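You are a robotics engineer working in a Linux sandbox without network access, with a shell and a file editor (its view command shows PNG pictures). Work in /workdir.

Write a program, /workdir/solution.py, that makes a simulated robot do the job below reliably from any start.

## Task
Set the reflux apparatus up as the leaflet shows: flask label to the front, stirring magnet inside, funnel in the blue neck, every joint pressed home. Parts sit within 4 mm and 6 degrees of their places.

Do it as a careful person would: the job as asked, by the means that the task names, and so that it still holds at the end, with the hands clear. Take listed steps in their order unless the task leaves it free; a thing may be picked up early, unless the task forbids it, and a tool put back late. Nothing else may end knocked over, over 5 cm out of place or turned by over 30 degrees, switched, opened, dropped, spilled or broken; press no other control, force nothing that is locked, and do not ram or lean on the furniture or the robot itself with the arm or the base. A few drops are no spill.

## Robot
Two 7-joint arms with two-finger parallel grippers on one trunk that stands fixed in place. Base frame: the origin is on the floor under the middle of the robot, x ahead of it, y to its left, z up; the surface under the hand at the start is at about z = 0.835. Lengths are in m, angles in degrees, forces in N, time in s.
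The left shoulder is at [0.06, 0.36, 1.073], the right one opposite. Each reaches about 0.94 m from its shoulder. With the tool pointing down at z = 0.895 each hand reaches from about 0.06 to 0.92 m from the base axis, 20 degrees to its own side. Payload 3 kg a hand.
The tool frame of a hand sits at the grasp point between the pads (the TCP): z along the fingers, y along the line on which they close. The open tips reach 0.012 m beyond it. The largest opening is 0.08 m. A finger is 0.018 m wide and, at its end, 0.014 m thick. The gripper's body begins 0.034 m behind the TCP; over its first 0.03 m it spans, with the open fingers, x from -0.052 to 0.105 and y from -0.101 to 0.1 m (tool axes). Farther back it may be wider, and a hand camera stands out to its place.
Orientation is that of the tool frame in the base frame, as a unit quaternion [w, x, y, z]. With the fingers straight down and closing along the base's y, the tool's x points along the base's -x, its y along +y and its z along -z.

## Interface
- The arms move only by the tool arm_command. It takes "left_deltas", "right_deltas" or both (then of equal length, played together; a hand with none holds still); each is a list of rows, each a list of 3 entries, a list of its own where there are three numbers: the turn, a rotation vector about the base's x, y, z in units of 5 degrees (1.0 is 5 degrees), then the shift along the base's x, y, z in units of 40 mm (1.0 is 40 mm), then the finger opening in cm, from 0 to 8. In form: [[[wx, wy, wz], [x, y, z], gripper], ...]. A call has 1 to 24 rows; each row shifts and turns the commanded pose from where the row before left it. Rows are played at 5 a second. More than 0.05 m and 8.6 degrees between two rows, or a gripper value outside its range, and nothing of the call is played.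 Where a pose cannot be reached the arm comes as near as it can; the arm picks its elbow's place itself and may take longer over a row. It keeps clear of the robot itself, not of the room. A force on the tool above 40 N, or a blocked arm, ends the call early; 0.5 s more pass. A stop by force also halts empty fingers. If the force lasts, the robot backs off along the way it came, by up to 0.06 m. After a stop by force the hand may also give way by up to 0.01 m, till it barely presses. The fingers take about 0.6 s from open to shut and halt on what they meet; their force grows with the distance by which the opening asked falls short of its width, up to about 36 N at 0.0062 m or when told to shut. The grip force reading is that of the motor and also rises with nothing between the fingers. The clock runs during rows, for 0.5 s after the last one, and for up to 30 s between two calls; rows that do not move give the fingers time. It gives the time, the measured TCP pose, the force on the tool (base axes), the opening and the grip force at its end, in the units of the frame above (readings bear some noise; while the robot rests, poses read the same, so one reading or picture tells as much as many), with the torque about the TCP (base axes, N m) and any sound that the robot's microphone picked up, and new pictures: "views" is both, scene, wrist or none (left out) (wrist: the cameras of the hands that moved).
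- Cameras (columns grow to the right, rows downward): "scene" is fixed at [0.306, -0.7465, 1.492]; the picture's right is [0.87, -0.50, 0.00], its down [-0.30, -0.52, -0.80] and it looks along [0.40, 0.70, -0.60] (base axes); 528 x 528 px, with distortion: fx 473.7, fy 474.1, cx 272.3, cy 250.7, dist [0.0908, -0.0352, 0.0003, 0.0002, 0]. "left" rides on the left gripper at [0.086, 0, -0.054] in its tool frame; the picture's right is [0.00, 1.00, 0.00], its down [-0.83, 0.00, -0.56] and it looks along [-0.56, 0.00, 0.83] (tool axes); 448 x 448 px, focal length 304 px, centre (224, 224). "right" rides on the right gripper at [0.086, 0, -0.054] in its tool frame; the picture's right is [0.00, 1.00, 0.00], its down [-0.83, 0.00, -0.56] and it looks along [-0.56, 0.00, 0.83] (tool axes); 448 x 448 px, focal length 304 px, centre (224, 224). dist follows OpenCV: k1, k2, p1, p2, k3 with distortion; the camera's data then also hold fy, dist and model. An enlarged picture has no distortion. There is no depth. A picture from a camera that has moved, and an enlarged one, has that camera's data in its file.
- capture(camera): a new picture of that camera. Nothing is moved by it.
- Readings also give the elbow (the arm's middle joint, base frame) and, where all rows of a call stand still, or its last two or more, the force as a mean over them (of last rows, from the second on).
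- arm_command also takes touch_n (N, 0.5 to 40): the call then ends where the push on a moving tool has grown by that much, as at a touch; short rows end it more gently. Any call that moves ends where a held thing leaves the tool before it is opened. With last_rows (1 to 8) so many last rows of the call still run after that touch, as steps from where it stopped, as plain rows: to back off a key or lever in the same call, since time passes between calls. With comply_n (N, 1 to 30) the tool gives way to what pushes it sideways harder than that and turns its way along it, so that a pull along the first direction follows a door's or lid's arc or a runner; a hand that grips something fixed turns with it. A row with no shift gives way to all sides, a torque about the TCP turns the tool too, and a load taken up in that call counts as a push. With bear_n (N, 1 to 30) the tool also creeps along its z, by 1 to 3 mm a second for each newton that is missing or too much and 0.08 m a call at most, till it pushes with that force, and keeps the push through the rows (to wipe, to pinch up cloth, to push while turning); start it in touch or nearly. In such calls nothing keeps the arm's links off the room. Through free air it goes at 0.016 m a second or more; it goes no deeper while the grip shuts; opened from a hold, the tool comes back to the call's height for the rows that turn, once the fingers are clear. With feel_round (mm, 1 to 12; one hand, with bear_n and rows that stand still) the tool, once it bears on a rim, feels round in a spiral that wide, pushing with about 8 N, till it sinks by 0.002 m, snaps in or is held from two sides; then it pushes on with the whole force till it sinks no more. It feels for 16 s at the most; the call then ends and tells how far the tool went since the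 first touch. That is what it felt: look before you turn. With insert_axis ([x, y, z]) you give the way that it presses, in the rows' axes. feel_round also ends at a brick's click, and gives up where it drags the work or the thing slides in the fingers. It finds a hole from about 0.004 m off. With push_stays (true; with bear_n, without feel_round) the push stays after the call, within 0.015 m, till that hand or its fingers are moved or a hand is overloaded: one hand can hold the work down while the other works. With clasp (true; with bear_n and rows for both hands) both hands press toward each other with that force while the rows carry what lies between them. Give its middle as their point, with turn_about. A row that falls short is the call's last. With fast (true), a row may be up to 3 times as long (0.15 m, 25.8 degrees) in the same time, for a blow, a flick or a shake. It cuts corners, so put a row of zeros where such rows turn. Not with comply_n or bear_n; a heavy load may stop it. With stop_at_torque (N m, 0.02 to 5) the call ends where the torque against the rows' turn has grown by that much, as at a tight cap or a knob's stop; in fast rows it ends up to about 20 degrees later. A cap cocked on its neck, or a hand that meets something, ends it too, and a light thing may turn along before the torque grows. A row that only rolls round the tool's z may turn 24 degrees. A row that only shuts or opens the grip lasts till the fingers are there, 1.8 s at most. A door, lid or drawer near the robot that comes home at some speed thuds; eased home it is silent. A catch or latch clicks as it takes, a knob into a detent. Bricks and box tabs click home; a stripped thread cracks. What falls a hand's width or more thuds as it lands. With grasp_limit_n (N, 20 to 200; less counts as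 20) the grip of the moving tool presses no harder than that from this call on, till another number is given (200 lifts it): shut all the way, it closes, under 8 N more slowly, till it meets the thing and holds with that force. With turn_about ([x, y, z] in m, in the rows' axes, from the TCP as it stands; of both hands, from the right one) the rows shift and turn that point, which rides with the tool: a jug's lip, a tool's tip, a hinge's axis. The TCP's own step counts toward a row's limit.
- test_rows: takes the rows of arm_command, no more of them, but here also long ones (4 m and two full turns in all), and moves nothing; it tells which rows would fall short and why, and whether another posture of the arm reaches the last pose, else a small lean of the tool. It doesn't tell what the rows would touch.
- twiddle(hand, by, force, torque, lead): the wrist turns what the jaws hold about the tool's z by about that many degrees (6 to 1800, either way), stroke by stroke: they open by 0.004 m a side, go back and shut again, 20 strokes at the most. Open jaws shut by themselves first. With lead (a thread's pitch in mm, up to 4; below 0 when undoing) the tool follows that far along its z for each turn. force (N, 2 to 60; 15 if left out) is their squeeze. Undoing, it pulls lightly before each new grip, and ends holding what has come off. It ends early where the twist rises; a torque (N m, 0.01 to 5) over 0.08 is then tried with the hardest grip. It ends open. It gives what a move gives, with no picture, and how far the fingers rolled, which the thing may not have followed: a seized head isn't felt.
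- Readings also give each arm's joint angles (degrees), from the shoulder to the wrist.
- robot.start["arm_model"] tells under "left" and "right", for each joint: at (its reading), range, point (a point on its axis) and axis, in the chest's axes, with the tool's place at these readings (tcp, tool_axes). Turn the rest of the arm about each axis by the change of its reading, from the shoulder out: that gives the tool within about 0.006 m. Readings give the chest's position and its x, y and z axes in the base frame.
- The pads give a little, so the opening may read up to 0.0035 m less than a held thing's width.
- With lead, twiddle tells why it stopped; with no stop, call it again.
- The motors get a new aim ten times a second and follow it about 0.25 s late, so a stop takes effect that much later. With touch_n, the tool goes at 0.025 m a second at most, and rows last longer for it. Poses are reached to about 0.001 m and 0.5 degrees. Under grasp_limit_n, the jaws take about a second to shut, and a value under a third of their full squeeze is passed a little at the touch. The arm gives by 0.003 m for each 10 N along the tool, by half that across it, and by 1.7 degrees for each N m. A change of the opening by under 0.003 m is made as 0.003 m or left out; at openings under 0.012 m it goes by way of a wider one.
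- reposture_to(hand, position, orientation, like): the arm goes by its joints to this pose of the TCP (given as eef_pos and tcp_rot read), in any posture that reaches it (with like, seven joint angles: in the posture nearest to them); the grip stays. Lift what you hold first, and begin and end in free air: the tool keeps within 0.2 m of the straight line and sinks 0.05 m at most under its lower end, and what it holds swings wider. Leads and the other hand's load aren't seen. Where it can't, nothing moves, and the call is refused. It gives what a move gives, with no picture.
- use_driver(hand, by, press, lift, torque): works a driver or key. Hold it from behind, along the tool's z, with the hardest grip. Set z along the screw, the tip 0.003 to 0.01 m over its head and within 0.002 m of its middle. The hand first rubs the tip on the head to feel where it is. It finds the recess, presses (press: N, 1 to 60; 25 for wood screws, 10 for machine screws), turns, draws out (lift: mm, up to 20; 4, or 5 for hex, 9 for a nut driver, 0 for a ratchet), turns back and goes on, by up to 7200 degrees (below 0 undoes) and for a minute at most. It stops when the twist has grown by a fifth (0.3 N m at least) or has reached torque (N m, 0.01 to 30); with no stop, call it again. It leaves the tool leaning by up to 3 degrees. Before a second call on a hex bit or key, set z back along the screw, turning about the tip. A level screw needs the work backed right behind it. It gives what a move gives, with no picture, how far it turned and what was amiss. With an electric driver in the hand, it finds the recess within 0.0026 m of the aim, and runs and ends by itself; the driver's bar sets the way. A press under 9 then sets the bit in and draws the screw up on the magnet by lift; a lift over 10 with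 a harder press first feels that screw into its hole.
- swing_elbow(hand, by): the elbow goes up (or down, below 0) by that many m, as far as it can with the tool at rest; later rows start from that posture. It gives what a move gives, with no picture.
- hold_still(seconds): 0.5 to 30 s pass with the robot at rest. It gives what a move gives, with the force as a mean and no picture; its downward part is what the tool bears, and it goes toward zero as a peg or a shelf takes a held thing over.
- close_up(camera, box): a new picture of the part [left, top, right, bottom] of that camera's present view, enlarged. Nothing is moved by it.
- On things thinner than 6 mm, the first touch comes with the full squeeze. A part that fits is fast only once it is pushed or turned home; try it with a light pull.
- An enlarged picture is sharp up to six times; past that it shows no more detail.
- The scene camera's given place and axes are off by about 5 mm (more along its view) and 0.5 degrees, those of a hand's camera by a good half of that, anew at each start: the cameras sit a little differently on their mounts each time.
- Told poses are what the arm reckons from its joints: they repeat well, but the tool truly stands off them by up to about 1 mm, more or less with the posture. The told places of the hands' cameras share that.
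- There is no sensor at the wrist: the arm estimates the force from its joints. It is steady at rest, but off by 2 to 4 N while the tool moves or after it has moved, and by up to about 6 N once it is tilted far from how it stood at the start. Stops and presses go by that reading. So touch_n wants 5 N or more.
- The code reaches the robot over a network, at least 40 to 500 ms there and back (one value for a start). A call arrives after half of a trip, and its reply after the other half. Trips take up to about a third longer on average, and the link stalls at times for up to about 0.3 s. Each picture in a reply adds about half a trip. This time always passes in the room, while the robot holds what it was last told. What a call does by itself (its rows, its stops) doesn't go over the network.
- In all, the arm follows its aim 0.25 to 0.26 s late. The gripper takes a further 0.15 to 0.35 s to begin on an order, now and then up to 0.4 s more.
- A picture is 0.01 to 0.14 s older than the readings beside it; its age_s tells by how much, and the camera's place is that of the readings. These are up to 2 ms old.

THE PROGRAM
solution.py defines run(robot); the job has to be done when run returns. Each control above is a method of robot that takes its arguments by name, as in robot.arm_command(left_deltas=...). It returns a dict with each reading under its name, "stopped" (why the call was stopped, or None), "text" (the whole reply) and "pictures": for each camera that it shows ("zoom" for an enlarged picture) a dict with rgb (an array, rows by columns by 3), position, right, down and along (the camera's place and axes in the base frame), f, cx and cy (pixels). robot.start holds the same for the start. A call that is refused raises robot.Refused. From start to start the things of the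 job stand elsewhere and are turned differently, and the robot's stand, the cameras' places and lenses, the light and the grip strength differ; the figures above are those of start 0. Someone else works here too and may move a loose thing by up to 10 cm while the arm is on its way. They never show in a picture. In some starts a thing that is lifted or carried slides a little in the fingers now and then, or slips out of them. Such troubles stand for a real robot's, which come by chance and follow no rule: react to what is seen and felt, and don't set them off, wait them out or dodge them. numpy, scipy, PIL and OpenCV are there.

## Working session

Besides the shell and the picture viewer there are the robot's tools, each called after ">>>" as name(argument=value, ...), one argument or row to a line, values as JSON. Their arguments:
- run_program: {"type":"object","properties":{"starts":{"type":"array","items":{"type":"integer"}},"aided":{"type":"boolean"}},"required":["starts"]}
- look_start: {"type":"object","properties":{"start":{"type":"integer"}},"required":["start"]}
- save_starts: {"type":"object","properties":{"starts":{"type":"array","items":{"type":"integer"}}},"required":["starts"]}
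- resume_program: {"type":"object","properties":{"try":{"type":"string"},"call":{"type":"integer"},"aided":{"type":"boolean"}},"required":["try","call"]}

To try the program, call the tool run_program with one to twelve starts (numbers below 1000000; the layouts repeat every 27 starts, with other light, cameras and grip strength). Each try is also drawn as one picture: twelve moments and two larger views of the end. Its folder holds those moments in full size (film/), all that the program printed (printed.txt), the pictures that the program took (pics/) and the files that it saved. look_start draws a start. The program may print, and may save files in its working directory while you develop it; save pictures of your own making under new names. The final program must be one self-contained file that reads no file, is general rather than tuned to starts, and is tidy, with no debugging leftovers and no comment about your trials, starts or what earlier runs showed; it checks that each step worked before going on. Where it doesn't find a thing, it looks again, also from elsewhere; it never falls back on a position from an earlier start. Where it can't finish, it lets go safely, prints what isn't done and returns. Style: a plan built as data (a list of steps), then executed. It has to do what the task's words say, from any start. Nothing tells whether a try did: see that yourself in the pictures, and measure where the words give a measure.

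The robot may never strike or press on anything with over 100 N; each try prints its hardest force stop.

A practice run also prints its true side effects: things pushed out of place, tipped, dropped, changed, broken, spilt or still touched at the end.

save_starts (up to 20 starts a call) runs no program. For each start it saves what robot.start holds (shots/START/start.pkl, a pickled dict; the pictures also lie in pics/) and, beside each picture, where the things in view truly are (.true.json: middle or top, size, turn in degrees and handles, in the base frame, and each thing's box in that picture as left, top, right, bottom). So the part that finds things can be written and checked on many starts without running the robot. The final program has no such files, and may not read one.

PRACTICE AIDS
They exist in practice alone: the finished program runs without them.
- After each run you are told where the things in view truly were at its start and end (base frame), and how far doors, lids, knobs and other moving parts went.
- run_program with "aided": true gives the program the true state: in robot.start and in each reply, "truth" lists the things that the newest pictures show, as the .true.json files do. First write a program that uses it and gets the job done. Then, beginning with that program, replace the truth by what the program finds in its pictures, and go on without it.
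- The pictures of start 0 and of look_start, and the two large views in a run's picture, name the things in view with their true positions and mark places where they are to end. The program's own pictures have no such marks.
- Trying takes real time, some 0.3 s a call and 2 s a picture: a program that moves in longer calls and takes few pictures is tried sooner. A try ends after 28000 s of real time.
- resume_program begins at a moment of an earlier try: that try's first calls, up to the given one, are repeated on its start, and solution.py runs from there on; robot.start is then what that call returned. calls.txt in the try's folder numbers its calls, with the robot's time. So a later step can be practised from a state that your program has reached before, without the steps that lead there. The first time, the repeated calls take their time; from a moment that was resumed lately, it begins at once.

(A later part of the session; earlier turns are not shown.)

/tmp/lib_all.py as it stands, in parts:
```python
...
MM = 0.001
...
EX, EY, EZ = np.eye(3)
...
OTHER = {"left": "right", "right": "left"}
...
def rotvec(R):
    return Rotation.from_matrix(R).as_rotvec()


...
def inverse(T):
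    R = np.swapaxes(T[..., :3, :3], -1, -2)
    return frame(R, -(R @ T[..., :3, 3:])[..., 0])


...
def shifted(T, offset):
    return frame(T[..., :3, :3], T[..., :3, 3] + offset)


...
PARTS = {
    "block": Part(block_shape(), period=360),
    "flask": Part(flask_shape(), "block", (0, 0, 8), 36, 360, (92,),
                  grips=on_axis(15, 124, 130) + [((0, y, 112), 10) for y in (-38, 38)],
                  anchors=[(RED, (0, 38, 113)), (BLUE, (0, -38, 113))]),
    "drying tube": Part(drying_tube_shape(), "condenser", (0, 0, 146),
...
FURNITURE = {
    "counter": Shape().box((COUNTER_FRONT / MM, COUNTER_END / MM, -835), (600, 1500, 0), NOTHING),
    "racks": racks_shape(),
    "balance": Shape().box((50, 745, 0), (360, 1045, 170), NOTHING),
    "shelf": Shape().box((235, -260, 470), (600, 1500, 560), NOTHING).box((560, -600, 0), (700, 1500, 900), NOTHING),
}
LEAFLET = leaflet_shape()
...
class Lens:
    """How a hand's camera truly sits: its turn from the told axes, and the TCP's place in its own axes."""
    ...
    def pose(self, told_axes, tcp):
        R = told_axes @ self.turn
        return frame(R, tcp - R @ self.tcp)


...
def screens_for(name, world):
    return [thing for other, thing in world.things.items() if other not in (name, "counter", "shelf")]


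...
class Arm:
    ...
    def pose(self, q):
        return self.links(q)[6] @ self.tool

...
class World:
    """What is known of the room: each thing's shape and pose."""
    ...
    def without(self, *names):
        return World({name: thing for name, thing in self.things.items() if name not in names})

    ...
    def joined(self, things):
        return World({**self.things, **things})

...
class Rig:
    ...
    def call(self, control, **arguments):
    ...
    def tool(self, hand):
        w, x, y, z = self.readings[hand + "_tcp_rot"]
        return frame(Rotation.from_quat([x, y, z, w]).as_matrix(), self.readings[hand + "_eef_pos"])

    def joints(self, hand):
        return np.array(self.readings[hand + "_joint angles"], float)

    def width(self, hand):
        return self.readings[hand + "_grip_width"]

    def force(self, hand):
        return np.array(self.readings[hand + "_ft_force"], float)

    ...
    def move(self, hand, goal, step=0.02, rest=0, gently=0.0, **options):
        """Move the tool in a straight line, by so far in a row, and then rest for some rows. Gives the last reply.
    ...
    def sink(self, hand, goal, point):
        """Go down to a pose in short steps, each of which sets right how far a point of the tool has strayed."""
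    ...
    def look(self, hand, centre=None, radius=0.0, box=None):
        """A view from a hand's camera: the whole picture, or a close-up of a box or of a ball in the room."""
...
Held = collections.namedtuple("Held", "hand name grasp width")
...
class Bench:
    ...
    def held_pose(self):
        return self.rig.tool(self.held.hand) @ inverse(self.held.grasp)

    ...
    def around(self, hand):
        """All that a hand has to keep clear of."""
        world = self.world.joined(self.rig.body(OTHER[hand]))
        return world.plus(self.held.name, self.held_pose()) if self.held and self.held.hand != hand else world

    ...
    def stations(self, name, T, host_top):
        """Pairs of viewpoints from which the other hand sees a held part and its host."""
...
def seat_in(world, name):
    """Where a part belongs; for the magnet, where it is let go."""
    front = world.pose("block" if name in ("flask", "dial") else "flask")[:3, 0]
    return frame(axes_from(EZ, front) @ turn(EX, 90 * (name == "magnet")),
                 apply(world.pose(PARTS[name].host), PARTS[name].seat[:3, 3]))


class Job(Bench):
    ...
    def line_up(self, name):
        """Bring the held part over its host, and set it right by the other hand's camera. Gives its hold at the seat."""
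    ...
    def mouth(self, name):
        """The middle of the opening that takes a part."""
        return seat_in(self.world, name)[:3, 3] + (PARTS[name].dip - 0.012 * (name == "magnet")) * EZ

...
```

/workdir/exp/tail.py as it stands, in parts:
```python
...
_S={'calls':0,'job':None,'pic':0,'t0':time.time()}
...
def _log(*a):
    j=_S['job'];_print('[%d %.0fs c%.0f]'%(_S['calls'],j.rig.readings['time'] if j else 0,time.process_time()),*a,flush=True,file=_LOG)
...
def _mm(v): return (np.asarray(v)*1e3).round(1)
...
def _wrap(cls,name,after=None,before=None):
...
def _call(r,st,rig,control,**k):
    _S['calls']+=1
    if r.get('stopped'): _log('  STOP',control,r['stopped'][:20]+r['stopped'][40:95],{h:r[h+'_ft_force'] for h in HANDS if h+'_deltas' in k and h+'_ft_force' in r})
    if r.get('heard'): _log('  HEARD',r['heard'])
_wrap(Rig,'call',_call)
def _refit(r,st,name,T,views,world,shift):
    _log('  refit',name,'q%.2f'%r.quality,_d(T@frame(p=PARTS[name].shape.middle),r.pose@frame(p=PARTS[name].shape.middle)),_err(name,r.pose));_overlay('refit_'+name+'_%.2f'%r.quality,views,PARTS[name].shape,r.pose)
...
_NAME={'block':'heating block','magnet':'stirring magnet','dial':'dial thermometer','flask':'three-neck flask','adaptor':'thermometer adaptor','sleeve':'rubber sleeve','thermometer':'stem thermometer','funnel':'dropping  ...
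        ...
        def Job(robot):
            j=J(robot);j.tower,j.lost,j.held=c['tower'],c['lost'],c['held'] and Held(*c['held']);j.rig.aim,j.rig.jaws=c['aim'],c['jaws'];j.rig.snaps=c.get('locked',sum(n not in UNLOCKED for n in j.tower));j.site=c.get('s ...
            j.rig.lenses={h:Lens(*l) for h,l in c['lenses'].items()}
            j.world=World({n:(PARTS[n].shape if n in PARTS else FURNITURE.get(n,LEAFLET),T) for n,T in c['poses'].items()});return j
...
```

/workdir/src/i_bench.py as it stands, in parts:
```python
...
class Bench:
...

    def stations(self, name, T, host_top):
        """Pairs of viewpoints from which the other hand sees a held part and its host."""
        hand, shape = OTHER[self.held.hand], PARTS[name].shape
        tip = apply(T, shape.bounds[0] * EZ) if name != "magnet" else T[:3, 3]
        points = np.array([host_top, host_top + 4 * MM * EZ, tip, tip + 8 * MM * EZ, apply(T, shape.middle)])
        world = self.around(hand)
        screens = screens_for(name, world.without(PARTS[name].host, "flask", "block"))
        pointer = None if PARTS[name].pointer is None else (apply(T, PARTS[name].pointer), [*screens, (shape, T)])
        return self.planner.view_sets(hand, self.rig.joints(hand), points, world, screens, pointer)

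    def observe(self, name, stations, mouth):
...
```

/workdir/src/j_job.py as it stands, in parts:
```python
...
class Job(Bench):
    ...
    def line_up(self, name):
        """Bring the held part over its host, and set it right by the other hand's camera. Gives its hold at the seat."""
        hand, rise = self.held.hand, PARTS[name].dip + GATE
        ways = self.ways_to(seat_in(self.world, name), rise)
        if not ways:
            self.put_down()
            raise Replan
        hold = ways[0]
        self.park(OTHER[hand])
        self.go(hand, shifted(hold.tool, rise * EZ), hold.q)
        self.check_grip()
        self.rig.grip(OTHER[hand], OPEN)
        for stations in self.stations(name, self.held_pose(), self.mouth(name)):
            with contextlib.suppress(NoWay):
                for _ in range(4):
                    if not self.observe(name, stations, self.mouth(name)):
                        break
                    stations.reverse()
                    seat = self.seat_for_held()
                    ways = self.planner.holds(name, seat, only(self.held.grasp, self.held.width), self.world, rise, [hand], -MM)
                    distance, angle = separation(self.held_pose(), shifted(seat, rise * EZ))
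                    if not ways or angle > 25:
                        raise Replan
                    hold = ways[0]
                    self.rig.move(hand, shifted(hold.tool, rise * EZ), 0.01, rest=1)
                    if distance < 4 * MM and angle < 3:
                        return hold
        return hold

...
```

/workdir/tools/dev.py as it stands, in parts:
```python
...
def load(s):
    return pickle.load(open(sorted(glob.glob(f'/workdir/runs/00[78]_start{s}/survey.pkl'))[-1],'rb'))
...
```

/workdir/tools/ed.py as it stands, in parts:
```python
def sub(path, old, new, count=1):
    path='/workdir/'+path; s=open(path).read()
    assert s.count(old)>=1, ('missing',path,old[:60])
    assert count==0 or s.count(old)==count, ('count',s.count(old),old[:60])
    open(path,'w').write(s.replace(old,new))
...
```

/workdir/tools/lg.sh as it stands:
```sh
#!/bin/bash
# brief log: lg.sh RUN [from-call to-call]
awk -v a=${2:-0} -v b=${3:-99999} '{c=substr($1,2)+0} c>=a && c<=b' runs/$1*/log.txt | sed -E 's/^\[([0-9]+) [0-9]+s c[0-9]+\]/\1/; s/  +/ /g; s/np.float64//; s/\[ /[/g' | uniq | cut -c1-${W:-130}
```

```bash
cd /workdir && ls exp && cat exp/x.py | head -40; cat src/e_arm.py; W=170 tools/lg.sh 027_start0 520 540 | grep -vE 'refit|search';  W=170 tools/lg.sh 027_start0 810 840 | grep -vE 'refit|search'
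```

```text
common.py
e1.py
e2.py
gt0.py
pop.py
tail.py
x.py
x0.py
x1.py
x2.py
def _load(robot,path,held=None):
    c=pickle.load(open(path,'rb'));robot.start={**c['readings'],**robot.start}
    j=Job(robot);j.tower,j.lost,j.held=c['tower'],c['lost'],c['held'] and Held(*c['held']);j.rig.jaws=c['jaws'];j.rig.locked=c['locked']
    j.rig.lenses={h:Lens(*l) for h,l in c['lenses'].items()}
    j.world=World({n:(PARTS[n].shape if n in PARTS else FURNITURE.get(n,LEAFLET),T) for n,T in c['poses'].items()});_S['job']=j;return j
def _tr(j,cam='right'):
    r=j.rig.robot.capture(camera=cam);t={x['name']:x for x in r['truth']}
    return ' '.join('%s%s'%(n[:2],_mm(np.array(t[_NAME[n]]['centre'])-(0.638,-0.05,0.9)).round(1)) for n in ('block','flask','adaptor','sleeve','thermometer') if _NAME[n] in t)
def _tr(j,cam='right'):
    r=j.rig.robot.capture(camera=cam);t={x['name']:x for x in r['truth']}
    return ' '.join('%s%d,%d,%d'%(n[:2],*(_mm(np.array(t[_NAME[n]]['centre'])-(0.638,-0.05,0.9)).round())) for n in ('flask','adaptor','sleeve','thermometer') if _NAME[n] in t)


# ---------------------------------------------------------------- kinematics

class Arm:
    """Forward and inverse kinematics of one arm, from the model that the robot tells."""

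    def __init__(self, start, hand):
        model, self.hand = start["arm_model"][hand], hand
        chest = frame(np.transpose(start["chest axes"]), start["chest position"])
        self.low, self.high = np.transpose(model["range"])
        self.points, self.axes = apply(chest, model["point"]), unit(model["axis"]) @ chest[:3, :3].T
        self.tool = chest @ frame(axes_from(model["tool_axes"][2], np.array(model["tool_axes"][0])), model["tcp"])
        links = self.links(-np.array(model["at"]))
        self.points = np.array([apply(link, point) for link, point in zip(links, self.points)])
        self.axes = np.array([link[:3, :3] @ axis for link, axis in zip(links, self.axes)])
        self.tool = links[6] @ self.tool
        self.shoulder, self.elbow, self.wrist = self.points[[0, 3, 4]]
        self.low[3] = 34.0

    def links(self, q):
        """How each link has moved from where it is with all joints at zero."""
        links, T = [], np.eye(4)
        for k in range(7):
            R = turn(self.axes[k], q[..., k])
            T = T @ frame(R, self.points[k] - R @ self.points[k])
            links.append(T)
        return links

    def pose(self, q):
        return self.links(q)[6] @ self.tool

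    def balls(self, q):
        """Centres and radii of balls that cover the upper arm, the forearm and the wrist."""
        links = self.links(q)
        up, side = unit(self.wrist - self.shoulder), self.axes[5]
        out = np.cross(up, side)
        groups = [(2, [self.shoulder + up * 0.14, self.shoulder + up * 0.25, self.elbow], [0.085, 0.085, 0.095]),
                  (4, [self.wrist - up * 0.28, self.wrist - up * 0.19], [0.075, 0.08]),
                  (4, [self.wrist - up * d + side * s for d in (0.1, 0.0) for s in (-0.06, 0.06)], [0.06] * 4),
                  (5, [self.wrist, self.wrist + out * 0.085 + up * 0.03, self.wrist + out * 0.088 - up * 0.035],
                   [0.06, 0.06, 0.052])]
        return (np.concatenate([apply(links[k], centres) for k, centres, _ in groups], -2),
                np.concatenate([radii for _, _, radii in groups]))

    def postures(self, T, keep=6):
        """For each of a stack of tool poses, a few different joint postures and their strains, the easiest first."""
        up, normal = unit(self.wrist - self.shoulder), self.axes[3]
        upper, fore = self.elbow - self.shoulder, self.wrist - self.elbow
        a, b = np.linalg.norm(upper), np.linalg.norm(fore)
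        q7 = np.arange(self.low[6] + 6, self.high[6] - 5, 5.0)
        back = inverse(self.pose(np.outer(q7, np.eye(7)[6])))
        reach = apply(T, apply(back, self.wrist)) - self.shoulder
        pin = (back[:, :3, :3] @ self.axes[5]) @ np.swapaxes(T[:, :3, :3], 1, 2)
        span, way = np.linalg.norm(reach, axis=-1), unit(reach)
        with np.errstate(all="ignore"):
            at_shoulder = np.arccos((a * a + span * span - b * b) / (2 * a * span))
            at_wrist = np.arccos((b * b + span * span - a * a) / (2 * b * span))
            upper_lean = at_shoulder + np.radians(angle_between(upper, up))
            fore_lean = -at_wrist - np.radians(angle_between(fore, up))
            first = unit(pin - dot(pin, way)[..., None] * way)
            cos = -dot(pin, way) / (np.tan(fore_lean) * dot(pin, first))
            sin = np.sqrt(1 - cos * cos)
        crest = np.stack([cos[..., None] * first + sign * sin[..., None] * np.cross(way, first) for sign in (1, -1)], 2)
        level = unit(np.cross(EZ, way))[:, :, None] * SIDE[self.hand]
        swivel = np.degrees(np.arctan2(dot(crest, level), crest[..., 2] / np.hypot(way[..., :1], way[..., 1:2])))
        n, k, branch = np.nonzero((swivel > -50) & (swivel < 120))
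        crest, swivel, way, pin = crest[n, k, branch], swivel[n, k, branch], way[n, k], pin[n, k]
        arm, forearm = (np.cos(lean[n, k])[:, None] * way + np.sin(lean[n, k])[:, None] * crest
                        for lean in (upper_lean, fore_lean))
        hinge, sense = np.cross(crest, way), self.axes @ up
        q1 = angle_about(self.axes[0], np.cross(normal, up), arm)
        q1 = np.where(abs(q1) > 110, wrap(q1 + 180), q1)
        axle = turn(self.axes[0], q1) @ normal
        q = np.stack([q1, angle_about(axle, up, arm), angle_about(sense[2] * arm, axle, hinge),
                      angle_about(hinge, arm, forearm), angle_about(sense[4] * forearm, hinge, pin),
                      angle_about(pin, forearm, T[n, :3, 2]), q7[k]], -1)
        strain = self.strain(q) + 0.4 * ((swivel - 10) / 80) ** 2 + 0.15 * (q[:, 2] / 100) ** 2
        family = np.clip((swivel + 50) // 34, 0, 4).astype(int) * 2 + (abs(q[:, 4]) > 90)
        order = np.argsort(-strain)
        best, strains = np.zeros((len(T), 10, 7)), np.full((len(T), 10), np.inf)
        best[n[order], family[order]], strains[n[order], family[order]] = q[order], strain[order]
        order = np.argsort(strains, 1)[:, :keep]
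        return np.take_along_axis(best, order[..., None], 1), np.take_along_axis(strains, order, 1)

    def strain(self, q):
        """How awkward postures are: 0 at ease, about 1 near a joint's end, infinite past it."""
        margin = np.minimum(q - self.low, self.high - q)
        strain = (np.maximum(1 - margin / [30, 20, 30, 22, 30, 25, 25], 0) ** 2).sum(-1)
        return np.where((margin > 4).all(-1), strain, np.inf)

    def jacobian(self, q, point):
        """The tool's pose, and how each joint shifts a point of the tool (first three rows) and turns it."""
        links = self.links(q)
        T = links[6] @ self.tool
        axes = np.stack([link[..., :3, :3] @ axis for link, axis in zip(links, self.axes)], -2)
        centres = np.stack([apply(link, centre) for link, centre in zip(links, self.points)], -2)
        return T, np.swapaxes(np.concatenate([np.cross(axes, apply(T, point)[..., None, :] - centres), axes], -1), -1, -2)

    def nudge(self, q, point, goals):
        """Postures near the given ones that bring a point of the tool to the goals, whichever way the tool turns."""
        weights = np.array([1.0, 1.0, 1.0, 1.0, 0.15, 0.15, 0.05])
        for _ in range(5):
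            T, J = self.jacobian(q, point)
            q = np.clip(q + least_step(J[..., :3, :], goals - apply(T, point), weights, 1e-3), self.low + 4, self.high - 4)
        return q

    def follow(self, q, goals):
        """The postures to which a short straight move of the tool leads, and their strains."""
        for _ in range(4):
            T, J = self.jacobian(q, np.zeros(3))
            error = np.concatenate([goals[..., :3, 3] - T[..., :3, 3],
                                    0.5 * np.cross(T[..., :3, :3], goals[..., :3, :3], axis=-2).sum(-1)], -1)
            q = q + least_step(J, error, np.ones(7), 2e-4)
        return q, np.where(abs(error).max(-1) < 0.004, self.strain(q), np.inf)


def least_step(J, error, weights, damping):
    """The least joint step (degrees) that removes an error."""
    across = np.swapaxes(J, -1, -2)
    pull = np.linalg.solve((J * weights) @ across + damping * np.eye(J.shape[-2]), error[..., None])
    return np.degrees(weights * (across @ pull)[..., 0])
528 host sleeve q0.78 [0.8 0.78 0.78 0.76] [-0.7 -0.9 0.2] 0.0d
529 held thermometer q0.78 tip [-1.9 -0.2 0.5] 2.6d w5.4 err[0 0 0]
530 lined left tilt18 cost0.00 keyNone open27
533 sunk tip-seat [-0.3 0. 130. ] 0.1d w5.4
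534 gw 40.0 tip-seat [-0.2 -0.3 90. ] 0.1d dF [2.1 1.4 3.5] F [2.8 2.1 3.4] w5.4
535 STOP arm_command stopped in row 5 (leon the tool changed by as much as was asked (hand on th {'left': [2.1, 2.9, 2.1]}
535 gw 40.0 tip-seat [0.2 -0.8 77.8] 0.4d dF [1.4 2.2 2.2] F [2.1 2.9 2.1] w5.4
536 STOP arm_command stopped in row 3 (leon the tool changed by as much as was asked (hand on th {'left': [2.6, 1.5, 1.1]}
536 gw 40.0 tip-seat [0.3 -0.7 74.9] 0.4d dF [1.9 0.8 1.2] F [2.6 1.5 1.1] w5.4
537 STOP arm_command stopped in row 3 (leon the tool changed by as much as was asked (hand on th {'left': [1.5, 1.4, 1.8]}
537 gw 40.0 tip-seat [0.4 -1.6 72.6] 0.6d dF [0.8 0.7 1.9] F [1.5 1.4 1.8] w5.4
538 !! Trouble the thermometer does not go into the sleeve
814 sunk tip-seat [0. 0. 130.2] 0.3d w5.4
815 gw 40.0 tip-seat [-0.3 0. 90.1] 0.4d dF [-0.3 0.3 -0.2] F [2.6 1.6 0.4] w5.4
816 STOP arm_command stopped in row 7 (leon the tool changed by as much as was asked (hand on th {'left': [0.2, 3.0, -1.7]}
816 gw 40.0 tip-seat [1.4 0.1 61.2] 0.1d dF [-2.7 1.7 -2.3] F [0.2 3. -1.7] w5.4
817 gw 40.0 tip-seat [0.1 0.1 21. ] 0.2d dF [0.6 1.2 0.5] F [3.5 2.5 1.1] w5.4
818 gw 15.0 tip-seat [0.6 0.4 6.6] 0.2d dF [-1.3 2.2 -0.5] F [1.6 3.5 0.1] w5.4
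819 gw 5.6 tip-seat [1. 0.4 1.3] 0.2d dF [-1.7 -0.5 -0.9] F [1.2 0.8 -0.3] w5.4
819 inserted tip-seat [1. 0.4 1.3] 0.2d
820 HEARD pop
820 gw 2.0 tip-seat [1.7 1.1 1. ] 0.4d dF [-0.8 0.3 2.2] F [0.4 1. 2.6] w5.4
821 pressed snaps 3 pops 1 tip-seat [1.7 1.1 1. ] 0.4d
822 HEARD snap
822 !! Trouble the thermometer does not snap home
822 !! Not done, because the thermometer does not snap home: stem thermometer through the sleeve; funnel into the blue neck; stopper into the funnel; condenser into the m
822 put_down thermometer False
829 !! Trouble there is no room to put the thermometer down
830 STOP arm_command stopped in row 16 (l on the tool changed by as much as was asked; the comma {'left': [-0.6, 0.2, 2.6]}
830 HEARD pop
837 END real 1102s
```

View /workdir/runs/027_start0/film.png

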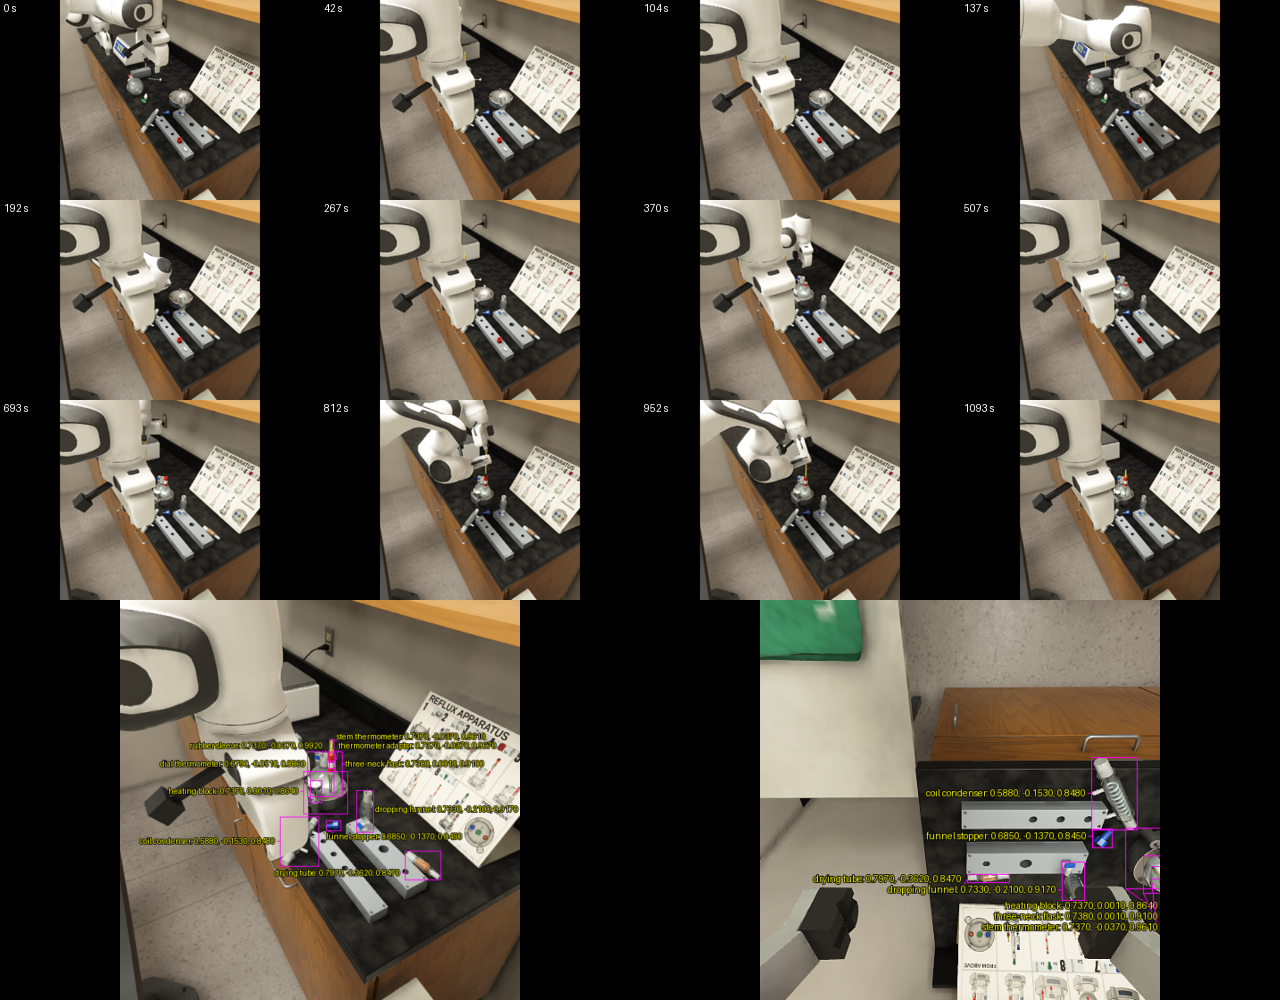

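```bash
cd /workdir && sed -n '533,540p;816,832p' runs/027_start0/calls.txt | cut -c1-400; cat exp/pop.py | head -60; grep -h -o "hand on th.*" -r runs/0*/log.txt runs/0*/printed.txt | sort | uniq -c | sort -rn | head -5
```

```text
533 721.7 s arm_command
534 724.2 s arm_command
535 725.9 s arm_command
536 727.2 s arm_command
537 728.4 s arm_command
538 730.6 s arm_command
539 732.3 s reposture_to
540 733.9 s reposture_to
816 1055.0 s arm_command
817 1057.6 s arm_command
818 1059.2 s arm_command
819 1060.4 s arm_command
820 1061.6 s arm_command
821 1062.5 s arm_command
822 1066.1 s arm_command
823 1067.3 s reposture_to
824 1068.8 s reposture_to
825 1070.2 s reposture_to
826 1071.6 s reposture_to
827 1073.0 s reposture_to
828 1073.9 s reposture_to
829 1074.7 s arm_command
830 1081.8 s arm_command
831 1083.5 s arm_command
832 1085.7 s arm_command
def _press(j,hand,home):
    r=j.rig
    def step(dz,tag):
        rep=r.move(hand,shifted(r.aim[hand],dz*MM*EZ),rest=2)
        _log(tag,'tcp-home',_mm(r.tool(hand)[:3,3]-home[:3,3]),'rot',np.degrees(rotvec(r.tool(hand)[:3,:3]@home[:3,:3].T)),'F',r.force(hand),'M',r.readings[hand+'_moment'],rep.get('heard') or '')
        return rep.get('heard') or ''
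    for cyc in range(2):
        while r.force(hand)[2]<(18 if cyc==0 else 26):
            if step(-1.5,'dn') and cyc==0: break
        while r.force(hand)[2]>-8 and r.tool(hand)[2,3]<home[2,3]+4*MM: step(2.5,'up')
    raise RuntimeError('done')
Job.press=_press
      1 hand on th {'left': [5.3, 4.1, 0.9]}
      1 hand on th {'left': [4.6, 3.2, 0.2]}
      1 hand on th {'left': [4.3, 3.1, -0.5]}
      1 hand on th {'left': [4.2, 2.2, 0.9]}
      1 hand on th {'left': [4.1, 2.7, -0.3]}
```

```bash
cd /workdir && ls runs/027_start0/*.pkl runs/027_start9/*.pkl | tr '\n' ' '; cat exp/x2.py; cat tools/ck.py; cat tools/build.py
```

```text
runs/027_start0/ck_0.pkl runs/027_start0/ck_168.pkl runs/027_start0/ck_231.pkl runs/027_start0/ck_289.pkl runs/027_start0/ck_344.pkl runs/027_start0/ck_421.pkl runs/027_start0/ck_483.pkl runs/027_start0/ck_76.pkl runs/027_start0/ck_837.pkl runs/027_start0/search_39.pkl runs/027_start0/search_57.pkl runs/027_start0/search_76.pkl runs/027_start0/sub_108.pkl runs/027_start0/sub_127.pkl runs/027_start0/sub_143.pkl runs/027_start0/sub_168.pkl runs/027_start0/sub_188.pkl runs/027_start0/sub_231.pkl runs/027_start0/sub_258.pkl runs/027_start0/sub_289.pkl runs/027_start0/sub_312.pkl runs/027_start0/sub_344.pkl runs/027_start0/sub_364.pkl runs/027_start0/sub_421.pkl runs/027_start0/sub_441.pkl runs/027_start0/sub_483.pkl runs/027_start0/sub_505.pkl runs/027_start0/sub_538.pkl runs/027_start0/sub_573.pkl runs/027_start0/sub_609.pkl runs/027_start0/sub_652.pkl runs/027_start0/sub_693.pkl runs/027_start0/sub_733.pkl runs/027_start0/sub_76.pkl runs/027_start0/sub_776.pkl runs/027_start0/sub_822.pkl runs/027_start0/sub_96.pkl runs/027_start9/ck_0.pkl runs/027_start9/ck_1046.pkl runs/027_start9/ck_1248.pkl runs/027_start9/ck_1426.pkl runs/027_start9/ck_148.pkl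 runs/027_start9/ck_212.pkl runs/027_start9/ck_2432.pkl runs/027_start9/ck_287.pkl runs/027_start9/ck_333.pkl runs/027_start9/ck_386.pkl runs/027_start9/ck_442.pkl runs/027_start9/ck_611.pkl runs/027_start9/ck_695.pkl runs/027_start9/ck_75.pkl runs/027_start9/ck_819.pkl runs/027_start9/search_39.pkl runs/027_start9/search_55.pkl runs/027_start9/search_740.pkl runs/027_start9/search_75.pkl runs/027_start9/sub_1046.pkl runs/027_start9/sub_1058.pkl runs/027_start9/sub_1070.pkl runs/027_start9/sub_109.pkl runs/027_start9/sub_1248.pkl runs/027_start9/sub_1260.pkl runs/027_start9/sub_134.pkl runs/027_start9/sub_148.pkl runs/027_start9/sub_163.pkl runs/027_start9/sub_212.pkl runs/027_start9/sub_231.pkl runs/027_start9/sub_287.pkl runs/027_start9/sub_307.pkl runs/027_start9/sub_333.pkl runs/027_start9/sub_349.pkl runs/027_start9/sub_386.pkl runs/027_start9/sub_405.pkl runs/027_start9/sub_442.pkl runs/027_start9/sub_463.pkl runs/027_start9/sub_611.pkl runs/027_start9/sub_626.pkl runs/027_start9/sub_640.pkl runs/027_start9/sub_652.pkl runs/027_start9/sub_695.pkl runs/027_start9/sub_713.pkl runs/027_start9/sub_740.pkl runs/027_start9/sub_75.pkl runs/027_start9/sub_753.pkl runs/027_start9/sub_760.pkl runs/027_start9/sub_773.pkl runs/027_start9/sub_819.pkl runs/027_start9/sub_839.pkl runs/027_start9/sub_854.pkl runs/027_start9/sub_867.pkl runs/027_start9/sub_95.pkl def run(robot):
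    global j,rig,h,idle,T0
    j=_load(robot,'/workdir/runs/019_start0/sub_99.pkl');rig=j.rig;h='right'
    c=pickle.load(open('/workdir/runs/019_start0/sub_99.pkl','rb'))
    j.site=c['site'];st=j.planner.haul(j.world.pose('block'),j.site,j.world)
    rig.jaws[h]=0;T0=rig.tool(h);_log(T0[:3,3],st.tools[0][:3,3],st.tools[-1][:3,3],rig.force(h),rig.width(h),rig.joints(h))
    rig.aim[h]=shifted(st.tools[0],-3*MM*EZ)
    for k in range(1,10):
        r=rig.move(h,shifted(blend(st.tools[0],st.tools[-1],k/9),-3*MM*EZ),0.015)
        t={x['name']:x for x in robot.capture(camera='right')['truth']}['heating block']
        _log(k,_mm(rig.tool(h)[:3,3]-rig.aim[h][:3,3]),rig.force(h),r['right_moment'],'w%.1f'%(rig.width(h)*1e3),t['centre'],t['yaw'],t['tilt'],rig.joints(h))
import sys
exec(open('/workdir/tools/dev.py').read())
class _R:
    class Refused(Exception): pass
def job(path):
    c=pickle.load(open(glob.glob('/workdir/runs/'+path)[0],'rb'));r=_R();r.start=c['readings']
    j=Job(r);j.tower,j.lost,j.held=c['tower'],c['lost'],c['held'] and Held(*c['held']);j.rig.aim,j.rig.jaws=c['aim'],c['jaws'];j.rig.snaps=c.get('locked',0);j.site=c.get('site')
    j.rig.lenses={h:Lens(*l) for h,l in c['lenses'].items()}
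    j.world=World({n:(PARTS[n].shape if n in PARTS else FURNITURE.get(n,LEAFLET),T) for n,T in c['poses'].items()});return j
def hd(h): return '%s tilt%.0f cost%.2f key%s open%.0f'%(h.hand,angle_between(h.tool[:3,2],-EZ),h.cost,h.key,h.opening*1e3)
def ovs(run,pats,cols=4,size=400):
    fs=[f for p in pats for f in sorted(glob.glob(f'/workdir/runs/{run}*/ov/{p}*'))];ims=[]
    for f in fs:
        im=cv2.imread(f)[...,::-1]
        for k in range(im.shape[1]//im.shape[0]):
            t=cv2.resize(im[:,k*im.shape[0]:(k+1)*im.shape[0]],(size,size),interpolation=cv2.INTER_AREA);cv2.putText(t,os.path.basename(f)[:-4],(3,12),0,0.45,(0,255,255),1);ims.append(t)
    tile(ims,cols)
#!/usr/bin/env python3
"""build.py [tail files...]: solution.py = src/*.py + tails"""
import glob,sys
s=''.join(open(f).read() for f in sorted(glob.glob('/workdir/src/*.py')))
for t in sys.argv[1:]: s+='\n\n'+open(t).read()
open('/workdir/solution.py','w').write(s)
compile(s,'solution.py','exec'); print(len(s.splitlines()),'lines')
```

```bash
cd /workdir && cat > exp/xb.py <<'EOF'
def _load(robot,path):
    c=pickle.load(open('/workdir/runs/'+path,'rb'));robot.start={**c['readings'],**robot.start}
    j=Job(robot);j.tower,j.lost,j.held=c['tower'],c['lost'],c['held'] and Held(*c['held']);j.rig.aim,j.rig.jaws=c['aim'],c['jaws'];j.rig.snaps=c['locked'];j.site=c.get('site')
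    j.rig.lenses={h:Lens(*l) for h,l in c['lenses'].items()};_S['calls']=c['calls']
    j.world=World({n:(PARTS[n].shape if n in PARTS else FURNITURE.get(n,LEAFLET),T) for n,T in c['poses'].items()});_S['job']=j;return j
def _tr(j,cam,names=('flask','adaptor','sleeve','thermometer')):
    r=j.rig.call('capture',camera=cam);t={x['name']:x for x in r['truth']};o=j.world.pose('flask')[:3,3]
    return ' '.join('%s%s t%.0f'%(n[:2],_mm(np.array(t[_NAME[n]]['centre'])-o).round().astype(int),t[_NAME[n]].get('tilt',-1)) for n in names if _NAME[n] in t)
def _show(j,h,home,tag=''):
    r=j.rig;T=r.tool(h)
    _log(tag,'p',_mm(T[:3,3]-home[:3,3]),'r',np.degrees(rotvec(T[:3,:3]@home[:3,:3].T)),'F',r.force(h).round(1),'M',np.array(r.readings[h+'_moment']),'w%.1f'%(r.width(h)*1e3))
def _zoom(j,h,centre,radius,tag):
    cv2.imwrite('z_%s.png'%tag,j.rig.look(h,centre,radius).rgb[...,::-1])
def _main(f):
    def run(robot):
        try: f(robot)
        except Exception: _log('CRASH',traceback.format_exc()[-1500:]);_print('CRASH')
    return run
EOF
python3 - <<'EOF'
s=open('/workdir/exp/tail.py').read()
s=s.replace("""    if r.get('stopped'): _log('  STOP',control,r['stopped'][:20]+r['stopped'][40:95],""","""    if r.get('stopped'): _log('  STOP',control,r['stopped'][:18]+r['stopped'][40:].replace('on the tool changed by as much as was asked','TOUCH').split('; the comma')[0][:90],""")
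s=s.replace("def _refit(","""_REC=open('rec.pkl','wb')
def _mv(r,st,rig,h,*a,**k):
    if not r['stopped']: pickle.dump((_S['calls'],h,rig.aim[h],rig.tool(h),rig.joints(h),rig.force(h),np.array(rig.readings[h+'_moment']),k.get('rest',0)),_REC);_REC.flush()
_wrap(Rig,'move',_mv)
def _refit(""",1)
open('/workdir/exp/tail.py','w').write(s)
EOF
cat > exp/x.py <<'EOF'
@_main
def run(robot):
    j=_load(robot,'027_start0/sub_505.pkl');rig=j.rig;h=j.held.hand;o=OTHER[h]
    hold=j.line_up('thermometer');dip=PARTS['thermometer'].dip;mouth=j.mouth('thermometer')
    rig.sink(h,shifted(hold.tool,(dip+2*MM)*EZ),inverse(j.held.grasp)[:3,3])
    home=hold.tool;_show(j,h,home,'start');_log(rig.joints(h))
    _zoom(j,o,mouth-0.02*EZ,0.05,'0')
    left=130
    while left>-14:
        d=10 if left>10 else 1
        r=rig.move(h,shifted(rig.aim[h],-d*MM*EZ),0.004,rest=2);left-=d
        _show(j,h,home,'dn%d'%left)
        if left in (80,60,10,0) or r.get('heard'): _zoom(j,o,mouth-0.02*EZ,0.05,'dn%d'%left);_log(_tr(j,o))
        if r['stopped']: break
    for k in range(22):
        r=rig.move(h,shifted(rig.aim[h],MM*EZ),0.004,rest=2)
        _show(j,h,home,'up%d'%k)
        if r.get('heard'): _zoom(j,o,mouth-0.02*EZ,0.05,'up%d'%k);_log(_tr(j,o))
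    _log(_tr(j,o))
EOF
python3 tools/build.py exp/tail.py exp/xb.py exp/x.py
```

```text
2849 lines
```

>>> resume_program(
  try="runs/027_start0",
  call=505,
  aided=true,
)

```text
start 0: the program ran to its end; ended at 761 s after 64 calls; force stops 1, the hardest at 40 N; side effects: rfx thermometer is still touched; picture: runs/028_start0/film.png
truly, at the start (base frame, m): heating block middle [0.813, -0.082, 0.864], turned -76.0 degrees; stirring magnet middle [0.625, -0.39, 0.868], turned -90.0 degrees; dial thermometer middle [0.787, 0.189, 0.852], turned 51.0 degrees; three-neck flask middle [0.619, 0.145, 0.884], turned 91.0 degrees; thermometer adaptor middle [0.652, 0.049, 0.845], turned 61.0 degrees; rubber sleeve middle [0.628, -0.342, 0.872], turned -89.0 degrees; stem thermometer middle [0.776, 0.301, 0.925], turned -90.0 degrees; dropping funnel middle [0.733, -0.21, 0.917], turned -90.0 degrees; funnel stopper middle [0.685, -0.137, 0.845], turned 171.0 degrees; coil condenser middle [0.588, -0.153, 0.848], turned -55.0 degrees; drying tube middle [0.797, -0.362, 0.847], turned -81.0 degrees; vented bung middle [0.622, 0.016, 0.845], turned 96.0 degrees
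truly, at the end (base frame, m): heating block middle [0.737, 0.001, 0.864], turned -91.0 degrees; stirring magnet middle [0.724, -0.005, 0.851], turned 162.0 degrees; dial thermometer middle [0.679, -0.051, 0.886], turned 94.0 degrees; three-neck flask middle [0.738, 0.001, 0.911], turned -91.0 degrees; thermometer adaptor middle [0.738, -0.037, 0.968], turned -141.0 degrees; rubber sleeve middle [0.738, -0.037, 0.992], turned 26.0 degrees; stem thermometer middle [0.738, -0.036, 1.041], turned 176.0 degrees; dropping funnel middle [0.733, -0.21, 0.917], turned -90.0 degrees; funnel stopper middle [0.685, -0.137, 0.845], turned 171.0 degrees; coil condenser middle [0.588, -0.153, 0.848], turned -55.0 degrees; drying tube middle [0.797, -0.362, 0.847], turned -81.0 degrees; vented bung middle [0.615, 0.321, 0.845], turned -101.0 degrees; leaflet middle [1.021, -0.221, 0.968], turned -93.0 degrees; spares drawer middle [0.741, -0.104, 0.68], slid to 0.0 (shut 0.0, open 0.35)
truly, parts that move: weighing drawer slides from 0 (shut) to 350 (open) mm: 0 at the start, 0 to 0 on the way, 0 at the end; spares drawer slides from 0 (shut) to 350 (open) mm: 0 at the start, 0 to 0 on the way, 0 at the end; bench balance tare key slides from 0 (shut) to 2 (open) mm: -0 at the start, -0 to -0 on the way, -0 at the end
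```

```bash
cd /workdir && W=190 tools/lg.sh 028_start0 | grep -vE 'refit|search'; ls runs/028_start0/z_*
```

```text
528 host sleeve q0.82 [0.83 0.81 0.8 0.82] [-0.8 -0.9 0.4] 0.0d
529 held thermometer q0.77 tip [-2.2 0.3 0.6] 3.6d w5.4 err[0 0 0]
530 lined left tilt18 cost0.00 keyNone open27
533 sunk tip-seat [0.4 0.1 129.6] 0.1d w5.4
533 start p [0.1 -0.1 129.6] r [0.08 -0.11 -0.05] F [1.3 0.9 -0.7] M [-0.26 0.18 -0.2 ] w5.4
533 [22. 34.4 13.8 62.4 -11.2 66.3 10.8]
535 dn120 p [-0.4 -0.6 120.3] r [0.05 -0.23 -0.04] F [-0.3 1.5 3. ] M [-0.32 0.14 -0.22] w5.4
536 dn110 p [-0.5 -0.4 110.5] r [0.17 -0.13 0.08] F [1.6 2.9 1.5] M [-0.44 0.27 -0.21] w5.4
537 dn100 p [-0.3 -0.5 100.5] r [0.08 -0.11 -0.05] F [0.2 2.2 1.3] M [-0.33 0.19 -0.11] w5.4
538 dn90 p [-0.3 -0.3 90.5] r [0.08 -0.11 -0.05] F [-0.5 2.2 2.8] M [-0.27 0.2 -0.13] w5.4
539 dn80 p [-0.3 -0.4 80.7] r [0.04 -0.22 0.07] F [1.3 3.1 2. ] M [-0.45 0.39 -0.19] w5.4
541 fl[0 0 68] t0 ad[0 -38 125] t0 sl[0 -38 149] t0 th[0 -38 198] t0
542 dn70 p [-0.1 0.7 75.1] r [-0.83 -0.03 -0.18] F [-1.1 3.5 8.4] M [-0.73 0.38 -0.25] w5.4
543 dn60 p [-0.2 0.6 70.2] r [-1.62 0.14 -0.19] F [0.8 7.8 16.1] M [-1.16 0.75 -0.37] w5.4
545 fl[0 0 68] t0 ad[0 -38 125] t0 sl[0 -38 149] t0 th[0 -38 188] t1
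546 STOP arm_command stopped in row 5 (on the tool passed its limit at 40 N (the readings are from after the stop) (hand on the o {'left': [1.0, 3.2, 0.6]}
546 dn50 p [0.3 2. 57.9] r [-1.25 0.17 -0.26] F [1. 3.2 0.6] M [0.03 0.22 -0.25] w5.4
547 up0 p [0.2 2.4 58.5] r [-1.49 0.22 -0.18] F [0.7 2. 0.4] M [0.03 0.15 -0.24] w5.4
548 up1 p [0.3 2.6 60.5] r [-1.6 0.25 -0.2 ] F [1.5 1. -0.5] M [0. 0.18 -0.28] w5.4
549 up2 p [0.3 2.7 61.4] r [-1.6 0.25 -0.2 ] F [1.3 1.4 -1. ] M [-0.07 0.16 -0.3 ] w5.4
550 up3 p [0.3 2.7 62.2] r [-1.6 0.25 -0.2 ] F [1.3 1.1 -0.8] M [-0.06 0.17 -0.3 ] w5.4
551 up4 p [0.6 2.2 63. ] r [-1.49 0.22 -0.18] F [0.4 2.8 -0.8] M [-0.13 0.13 -0.3 ] w5.4
552 up5 p [0.7 2.5 64. ] r [-1.47 0.33 -0.18] F [0.2 2.8 -0.9] M [-0.2 0.06 -0.33] w5.4
553 up6 p [0.7 2.6 65.2] r [-1.47 0.33 -0.18] F [0.1 3.3 -1.1] M [-0.29 0.04 -0.34] w5.4
554 up7 p [0.3 2.3 66.6] r [-1.49 0.22 -0.18] F [0.1 2.4 -0.6] M [-0.12 0.05 -0.31] w5.4
555 up8 p [0.2 2.5 67.6] r [-1.47 0.33 -0.18] F [0.3 1.8 -1. ] M [-0.09 0.05 -0.32] w5.4
556 up9 p [0.5 2.4 68.6] r [-1.6 0.25 -0.2 ] F [0.4 0.7 -0.5] M [0.02 0.07 -0.31] w5.4
557 up10 p [0.6 2.8 69.6] r [-1.6 0.25 -0.2 ] F [-0.2 0.9 -1.3] M [-0.07 0.01 -0.31] w5.4
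558 up11 p [0.3 2.4 70.3] r [-1.49 0.22 -0.18] F [0.5 1.7 -1.8] M [-0.13 0.03 -0.29] w5.4
559 up12 p [0.5 2.8 71.3] r [-1.6 0.25 -0.2 ] F [0. 1.3 -2.2] M [-0.15 -0.01 -0.28] w5.4
560 up13 p [0.5 2.7 72.5] r [-1.6 0.25 -0.2 ] F [-0.5 0.9 -1.8] M [-0.12 -0.05 -0.27] w5.4
561 up14 p [0.5 2.8 73.2] r [-1.6 0.25 -0.2 ] F [-0.6 0. -1.2] M [-0.06 -0.06 -0.29] w5.4
562 up15 p [0.1 2.3 74.1] r [-1.4 0.09 -0.16] F [0.6 1.3 -1.5] M [-0.01 -0.01 -0.33] w5.4
563 up16 p [0.2 2.3 75.1] r [-1.51 0.11 -0.18] F [0.6 1.9 -1.4] M [-0.13 0.04 -0.38] w5.4
564 up17 p [0.3 2.4 76.1] r [-1.6 0.25 -0.2 ] F [1.5 1.1 -1.5] M [-0.11 0.12 -0.35] w5.4
565 up18 p [0.4 2.4 76.9] r [-1.6 0.25 -0.2 ] F [1.5 1.2 -1.2] M [-0.13 0.14 -0.37] w5.4
566 up19 p [0.5 2.5 78. ] r [-1.6 0.25 -0.2 ] F [2.3 0.7 -1.9] M [-0.12 0.23 -0.33] w5.4
567 up20 p [0.2 2.7 78.7] r [-1.6 0.25 -0.2 ] F [2. -0.2 -2.1] M [-0.06 0.23 -0.3 ] w5.4
568 up21 p [0.3 2.4 80.6] r [-1.51 0.11 -0.18] F [2.1 1.9 -2.4] M [-0.2 0.21 -0.34] w5.4
569 fl[0 0 68] t0 ad[0 -38 125] t0 sl[0 -38 149] t0 th[0 -37 198] t1
runs/028_start0/z_0.png
runs/028_start0/z_dn60.png
runs/028_start0/z_dn80.png
```

```bash
cd /workdir && ls runs/028_start0/film | tail -5; python3 - <<'EOF'
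from PIL import Image
im=Image.open('/workdir/runs/028_start0/film.png');w,h=im.size;im.crop((0,600,w,h)).save('/tmp/m.png')
EOF
```

```text
07_299s.png
08_370s.png
09_507s.png
10_625s.png
11_761s.png
```

View /tmp/m.png

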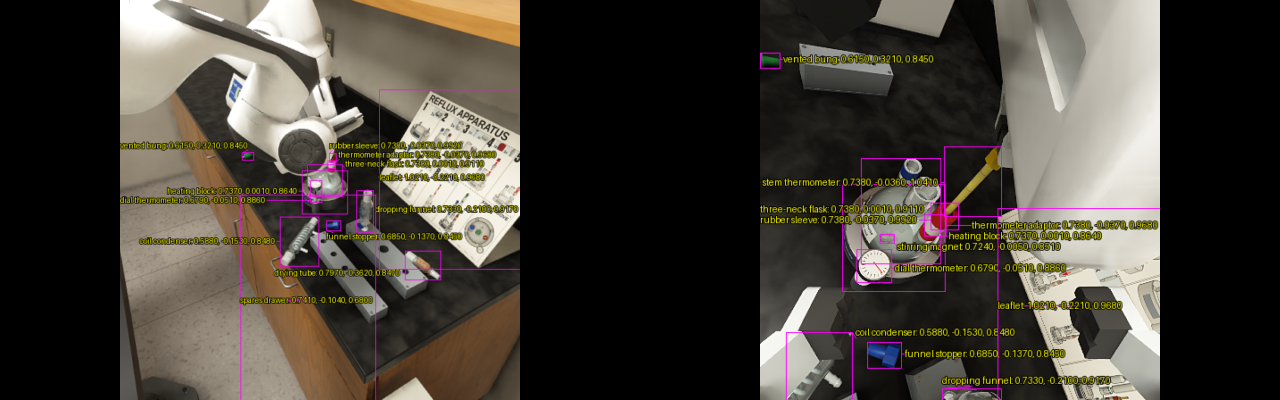

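```bash
cd /workdir && cat tools/ed.py && python3 - <<'EOF'
exec(open('/workdir/tools/ed.py').read())
sub('i_bench','''        world = self.around(hand)
        screens = screens_for(name, world.without(PARTS[name].host, "flask", "block"))
''','''        world = self.around(hand)
        screens = screens_for(name, world.without(PARTS[name].host, "flask", "block"))
        world = world.joined({(key, share): (body, shifted(pose, share * (seat[:3, 3] - T[:3, 3])))
                              for key, (body, pose) in self.rig.body(self.held.hand).items() for share in (0.5, 1)})
''')
sub('i_bench','''    def stations(self, name, T, host_top):
        """Pairs of viewpoints from which the other hand sees a held part and its host."""
        hand, shape = OTHER[self.held.hand], PARTS[name].shape
''','''    def stations(self, name, seat, host_top):
        """Pairs of viewpoints from which the other hand sees a held part and its host, clear of the way to the seat."""
        hand, shape, T = OTHER[self.held.hand], PARTS[name].shape, self.held_pose()
''')
sub('j_job','self.stations(name, self.held_pose(), self.mouth(name))','self.stations(name, seat_in(self.world, name), self.mouth(name))')
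EOF
python3 tools/build.py exp/tail.py exp/xb.py exp/x.py
```

```text
def sub(path, old, new, count=1):
    path='/workdir/'+path; s=open(path).read()
    assert s.count(old)>=1, ('missing',path,old[:60])
    assert count==0 or s.count(old)==count, ('count',s.count(old),old[:60])
    open(path,'w').write(s.replace(old,new))
def between(path, start, end, new):
    path='/workdir/'+path; s=open(path).read()
    i=s.index(start); j=s.index(end,i+1) if end else len(s)
    open(path,'w').write(s[:i]+new+s[j:])
2849 linesTraceback (most recent call last):
  File "<stdin>", line 2, in <module>
  File "<string>", line 2, in sub
FileNotFoundError: [Errno 2] No such file or directory: '/workdir/i_bench'
```

```bash
cd /workdir && sed -i "s#path='/workdir/'+path;#path='/workdir/'+(path if '.' in path else 'src/'+path+'.py');#" tools/ed.py && python3 - <<'EOF'
exec(open('/workdir/tools/ed.py').read())
sub('i_bench','''        world = self.around(hand)
        screens = screens_for(name, world.without(PARTS[name].host, "flask", "block"))
''','''        world = self.around(hand)
        screens = screens_for(name, world.without(PARTS[name].host, "flask", "block"))
        world = world.joined({(key, share): (body, shifted(pose, share * (seat[:3, 3] - T[:3, 3])))
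                              for key, (body, pose) in self.rig.body(self.held.hand).items() for share in (0.5, 1)})
''')
sub('i_bench','''    def stations(self, name, T, host_top):
        """Pairs of viewpoints from which the other hand sees a held part and its host."""
        hand, shape = OTHER[self.held.hand], PARTS[name].shape
''','''    def stations(self, name, seat, host_top):
        """Pairs of viewpoints from which the other hand sees a held part and its host, clear of the way to the seat."""
        hand, shape, T = OTHER[self.held.hand], PARTS[name].shape, self.held_pose()
''')
sub('j_job','self.stations(name, self.held_pose(), self.mouth(name))','self.stations(name, seat_in(self.world, name), self.mouth(name))')
EOF
python3 tools/build.py exp/tail.py exp/xb.py exp/x.py
```

```text
2851 lines
```

>>> resume_program(
  try="runs/027_start0",
  call=505,
  aided=true,
)

```text
start 0: the program ran to its end; ended at 794 s after 101 calls; force stops 0; side effects: rfx thermometer is still touched; picture: runs/029_start0/film.png
truly, at the start (base frame, m): heating block middle [0.813, -0.082, 0.864], turned -76.0 degrees; stirring magnet middle [0.625, -0.39, 0.868], turned -90.0 degrees; dial thermometer middle [0.787, 0.189, 0.852], turned 51.0 degrees; three-neck flask middle [0.619, 0.145, 0.884], turned 91.0 degrees; thermometer adaptor middle [0.652, 0.049, 0.845], turned 61.0 degrees; rubber sleeve middle [0.628, -0.342, 0.872], turned -89.0 degrees; stem thermometer middle [0.776, 0.301, 0.925], turned -90.0 degrees; dropping funnel middle [0.733, -0.21, 0.917], turned -90.0 degrees; funnel stopper middle [0.685, -0.137, 0.845], turned 171.0 degrees; coil condenser middle [0.588, -0.153, 0.848], turned -55.0 degrees; drying tube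 middle [0.797, -0.362, 0.847], turned -81.0 degrees; vented bung middle [0.622, 0.016, 0.845], turned 96.0 degrees
truly, at the end (base frame, m): heating block middle [0.737, 0.001, 0.864], turned -91.0 degrees; stirring magnet middle [0.723, -0.006, 0.859], turned 163.0 degrees; dial thermometer middle [0.679, -0.051, 0.886], turned 94.0 degrees; three-neck flask middle [0.738, 0.0, 0.919], turned -90.0 degrees; thermometer adaptor middle [0.739, -0.038, 0.976], turned -141.0 degrees; rubber sleeve middle [0.739, -0.037, 1.001], turned 27.0 degrees; stem thermometer middle [0.738, -0.037, 0.968], turned 177.0 degrees; dropping funnel middle [0.733, -0.21, 0.917], turned -90.0 degrees; funnel stopper middle [0.685, -0.137, 0.845], turned 171.0 degrees; coil condenser middle [0.588, -0.153, 0.848], turned -55.0 degrees; drying tube middle [0.797, -0.362, 0.847], turned -81.0 degrees; vented bung middle [0.615, 0.321, 0.845], turned -101.0 degrees; leaflet middle [1.021, -0.221, 0.968], turned -93.0 degrees; spares drawer middle [0.741, -0.104, 0.68], slid to 0.0 (shut 0.0, open 0.35)
truly, parts that move: bench balance tare key slides from 0 (shut) to 2 (open) mm: -0 at the start, -0 to -0 on the way, -0 at the end; spares drawer slides from 0 (shut) to 350 (open) mm: 0 at the start, 0 to 0 on the way, 0 at the end
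```

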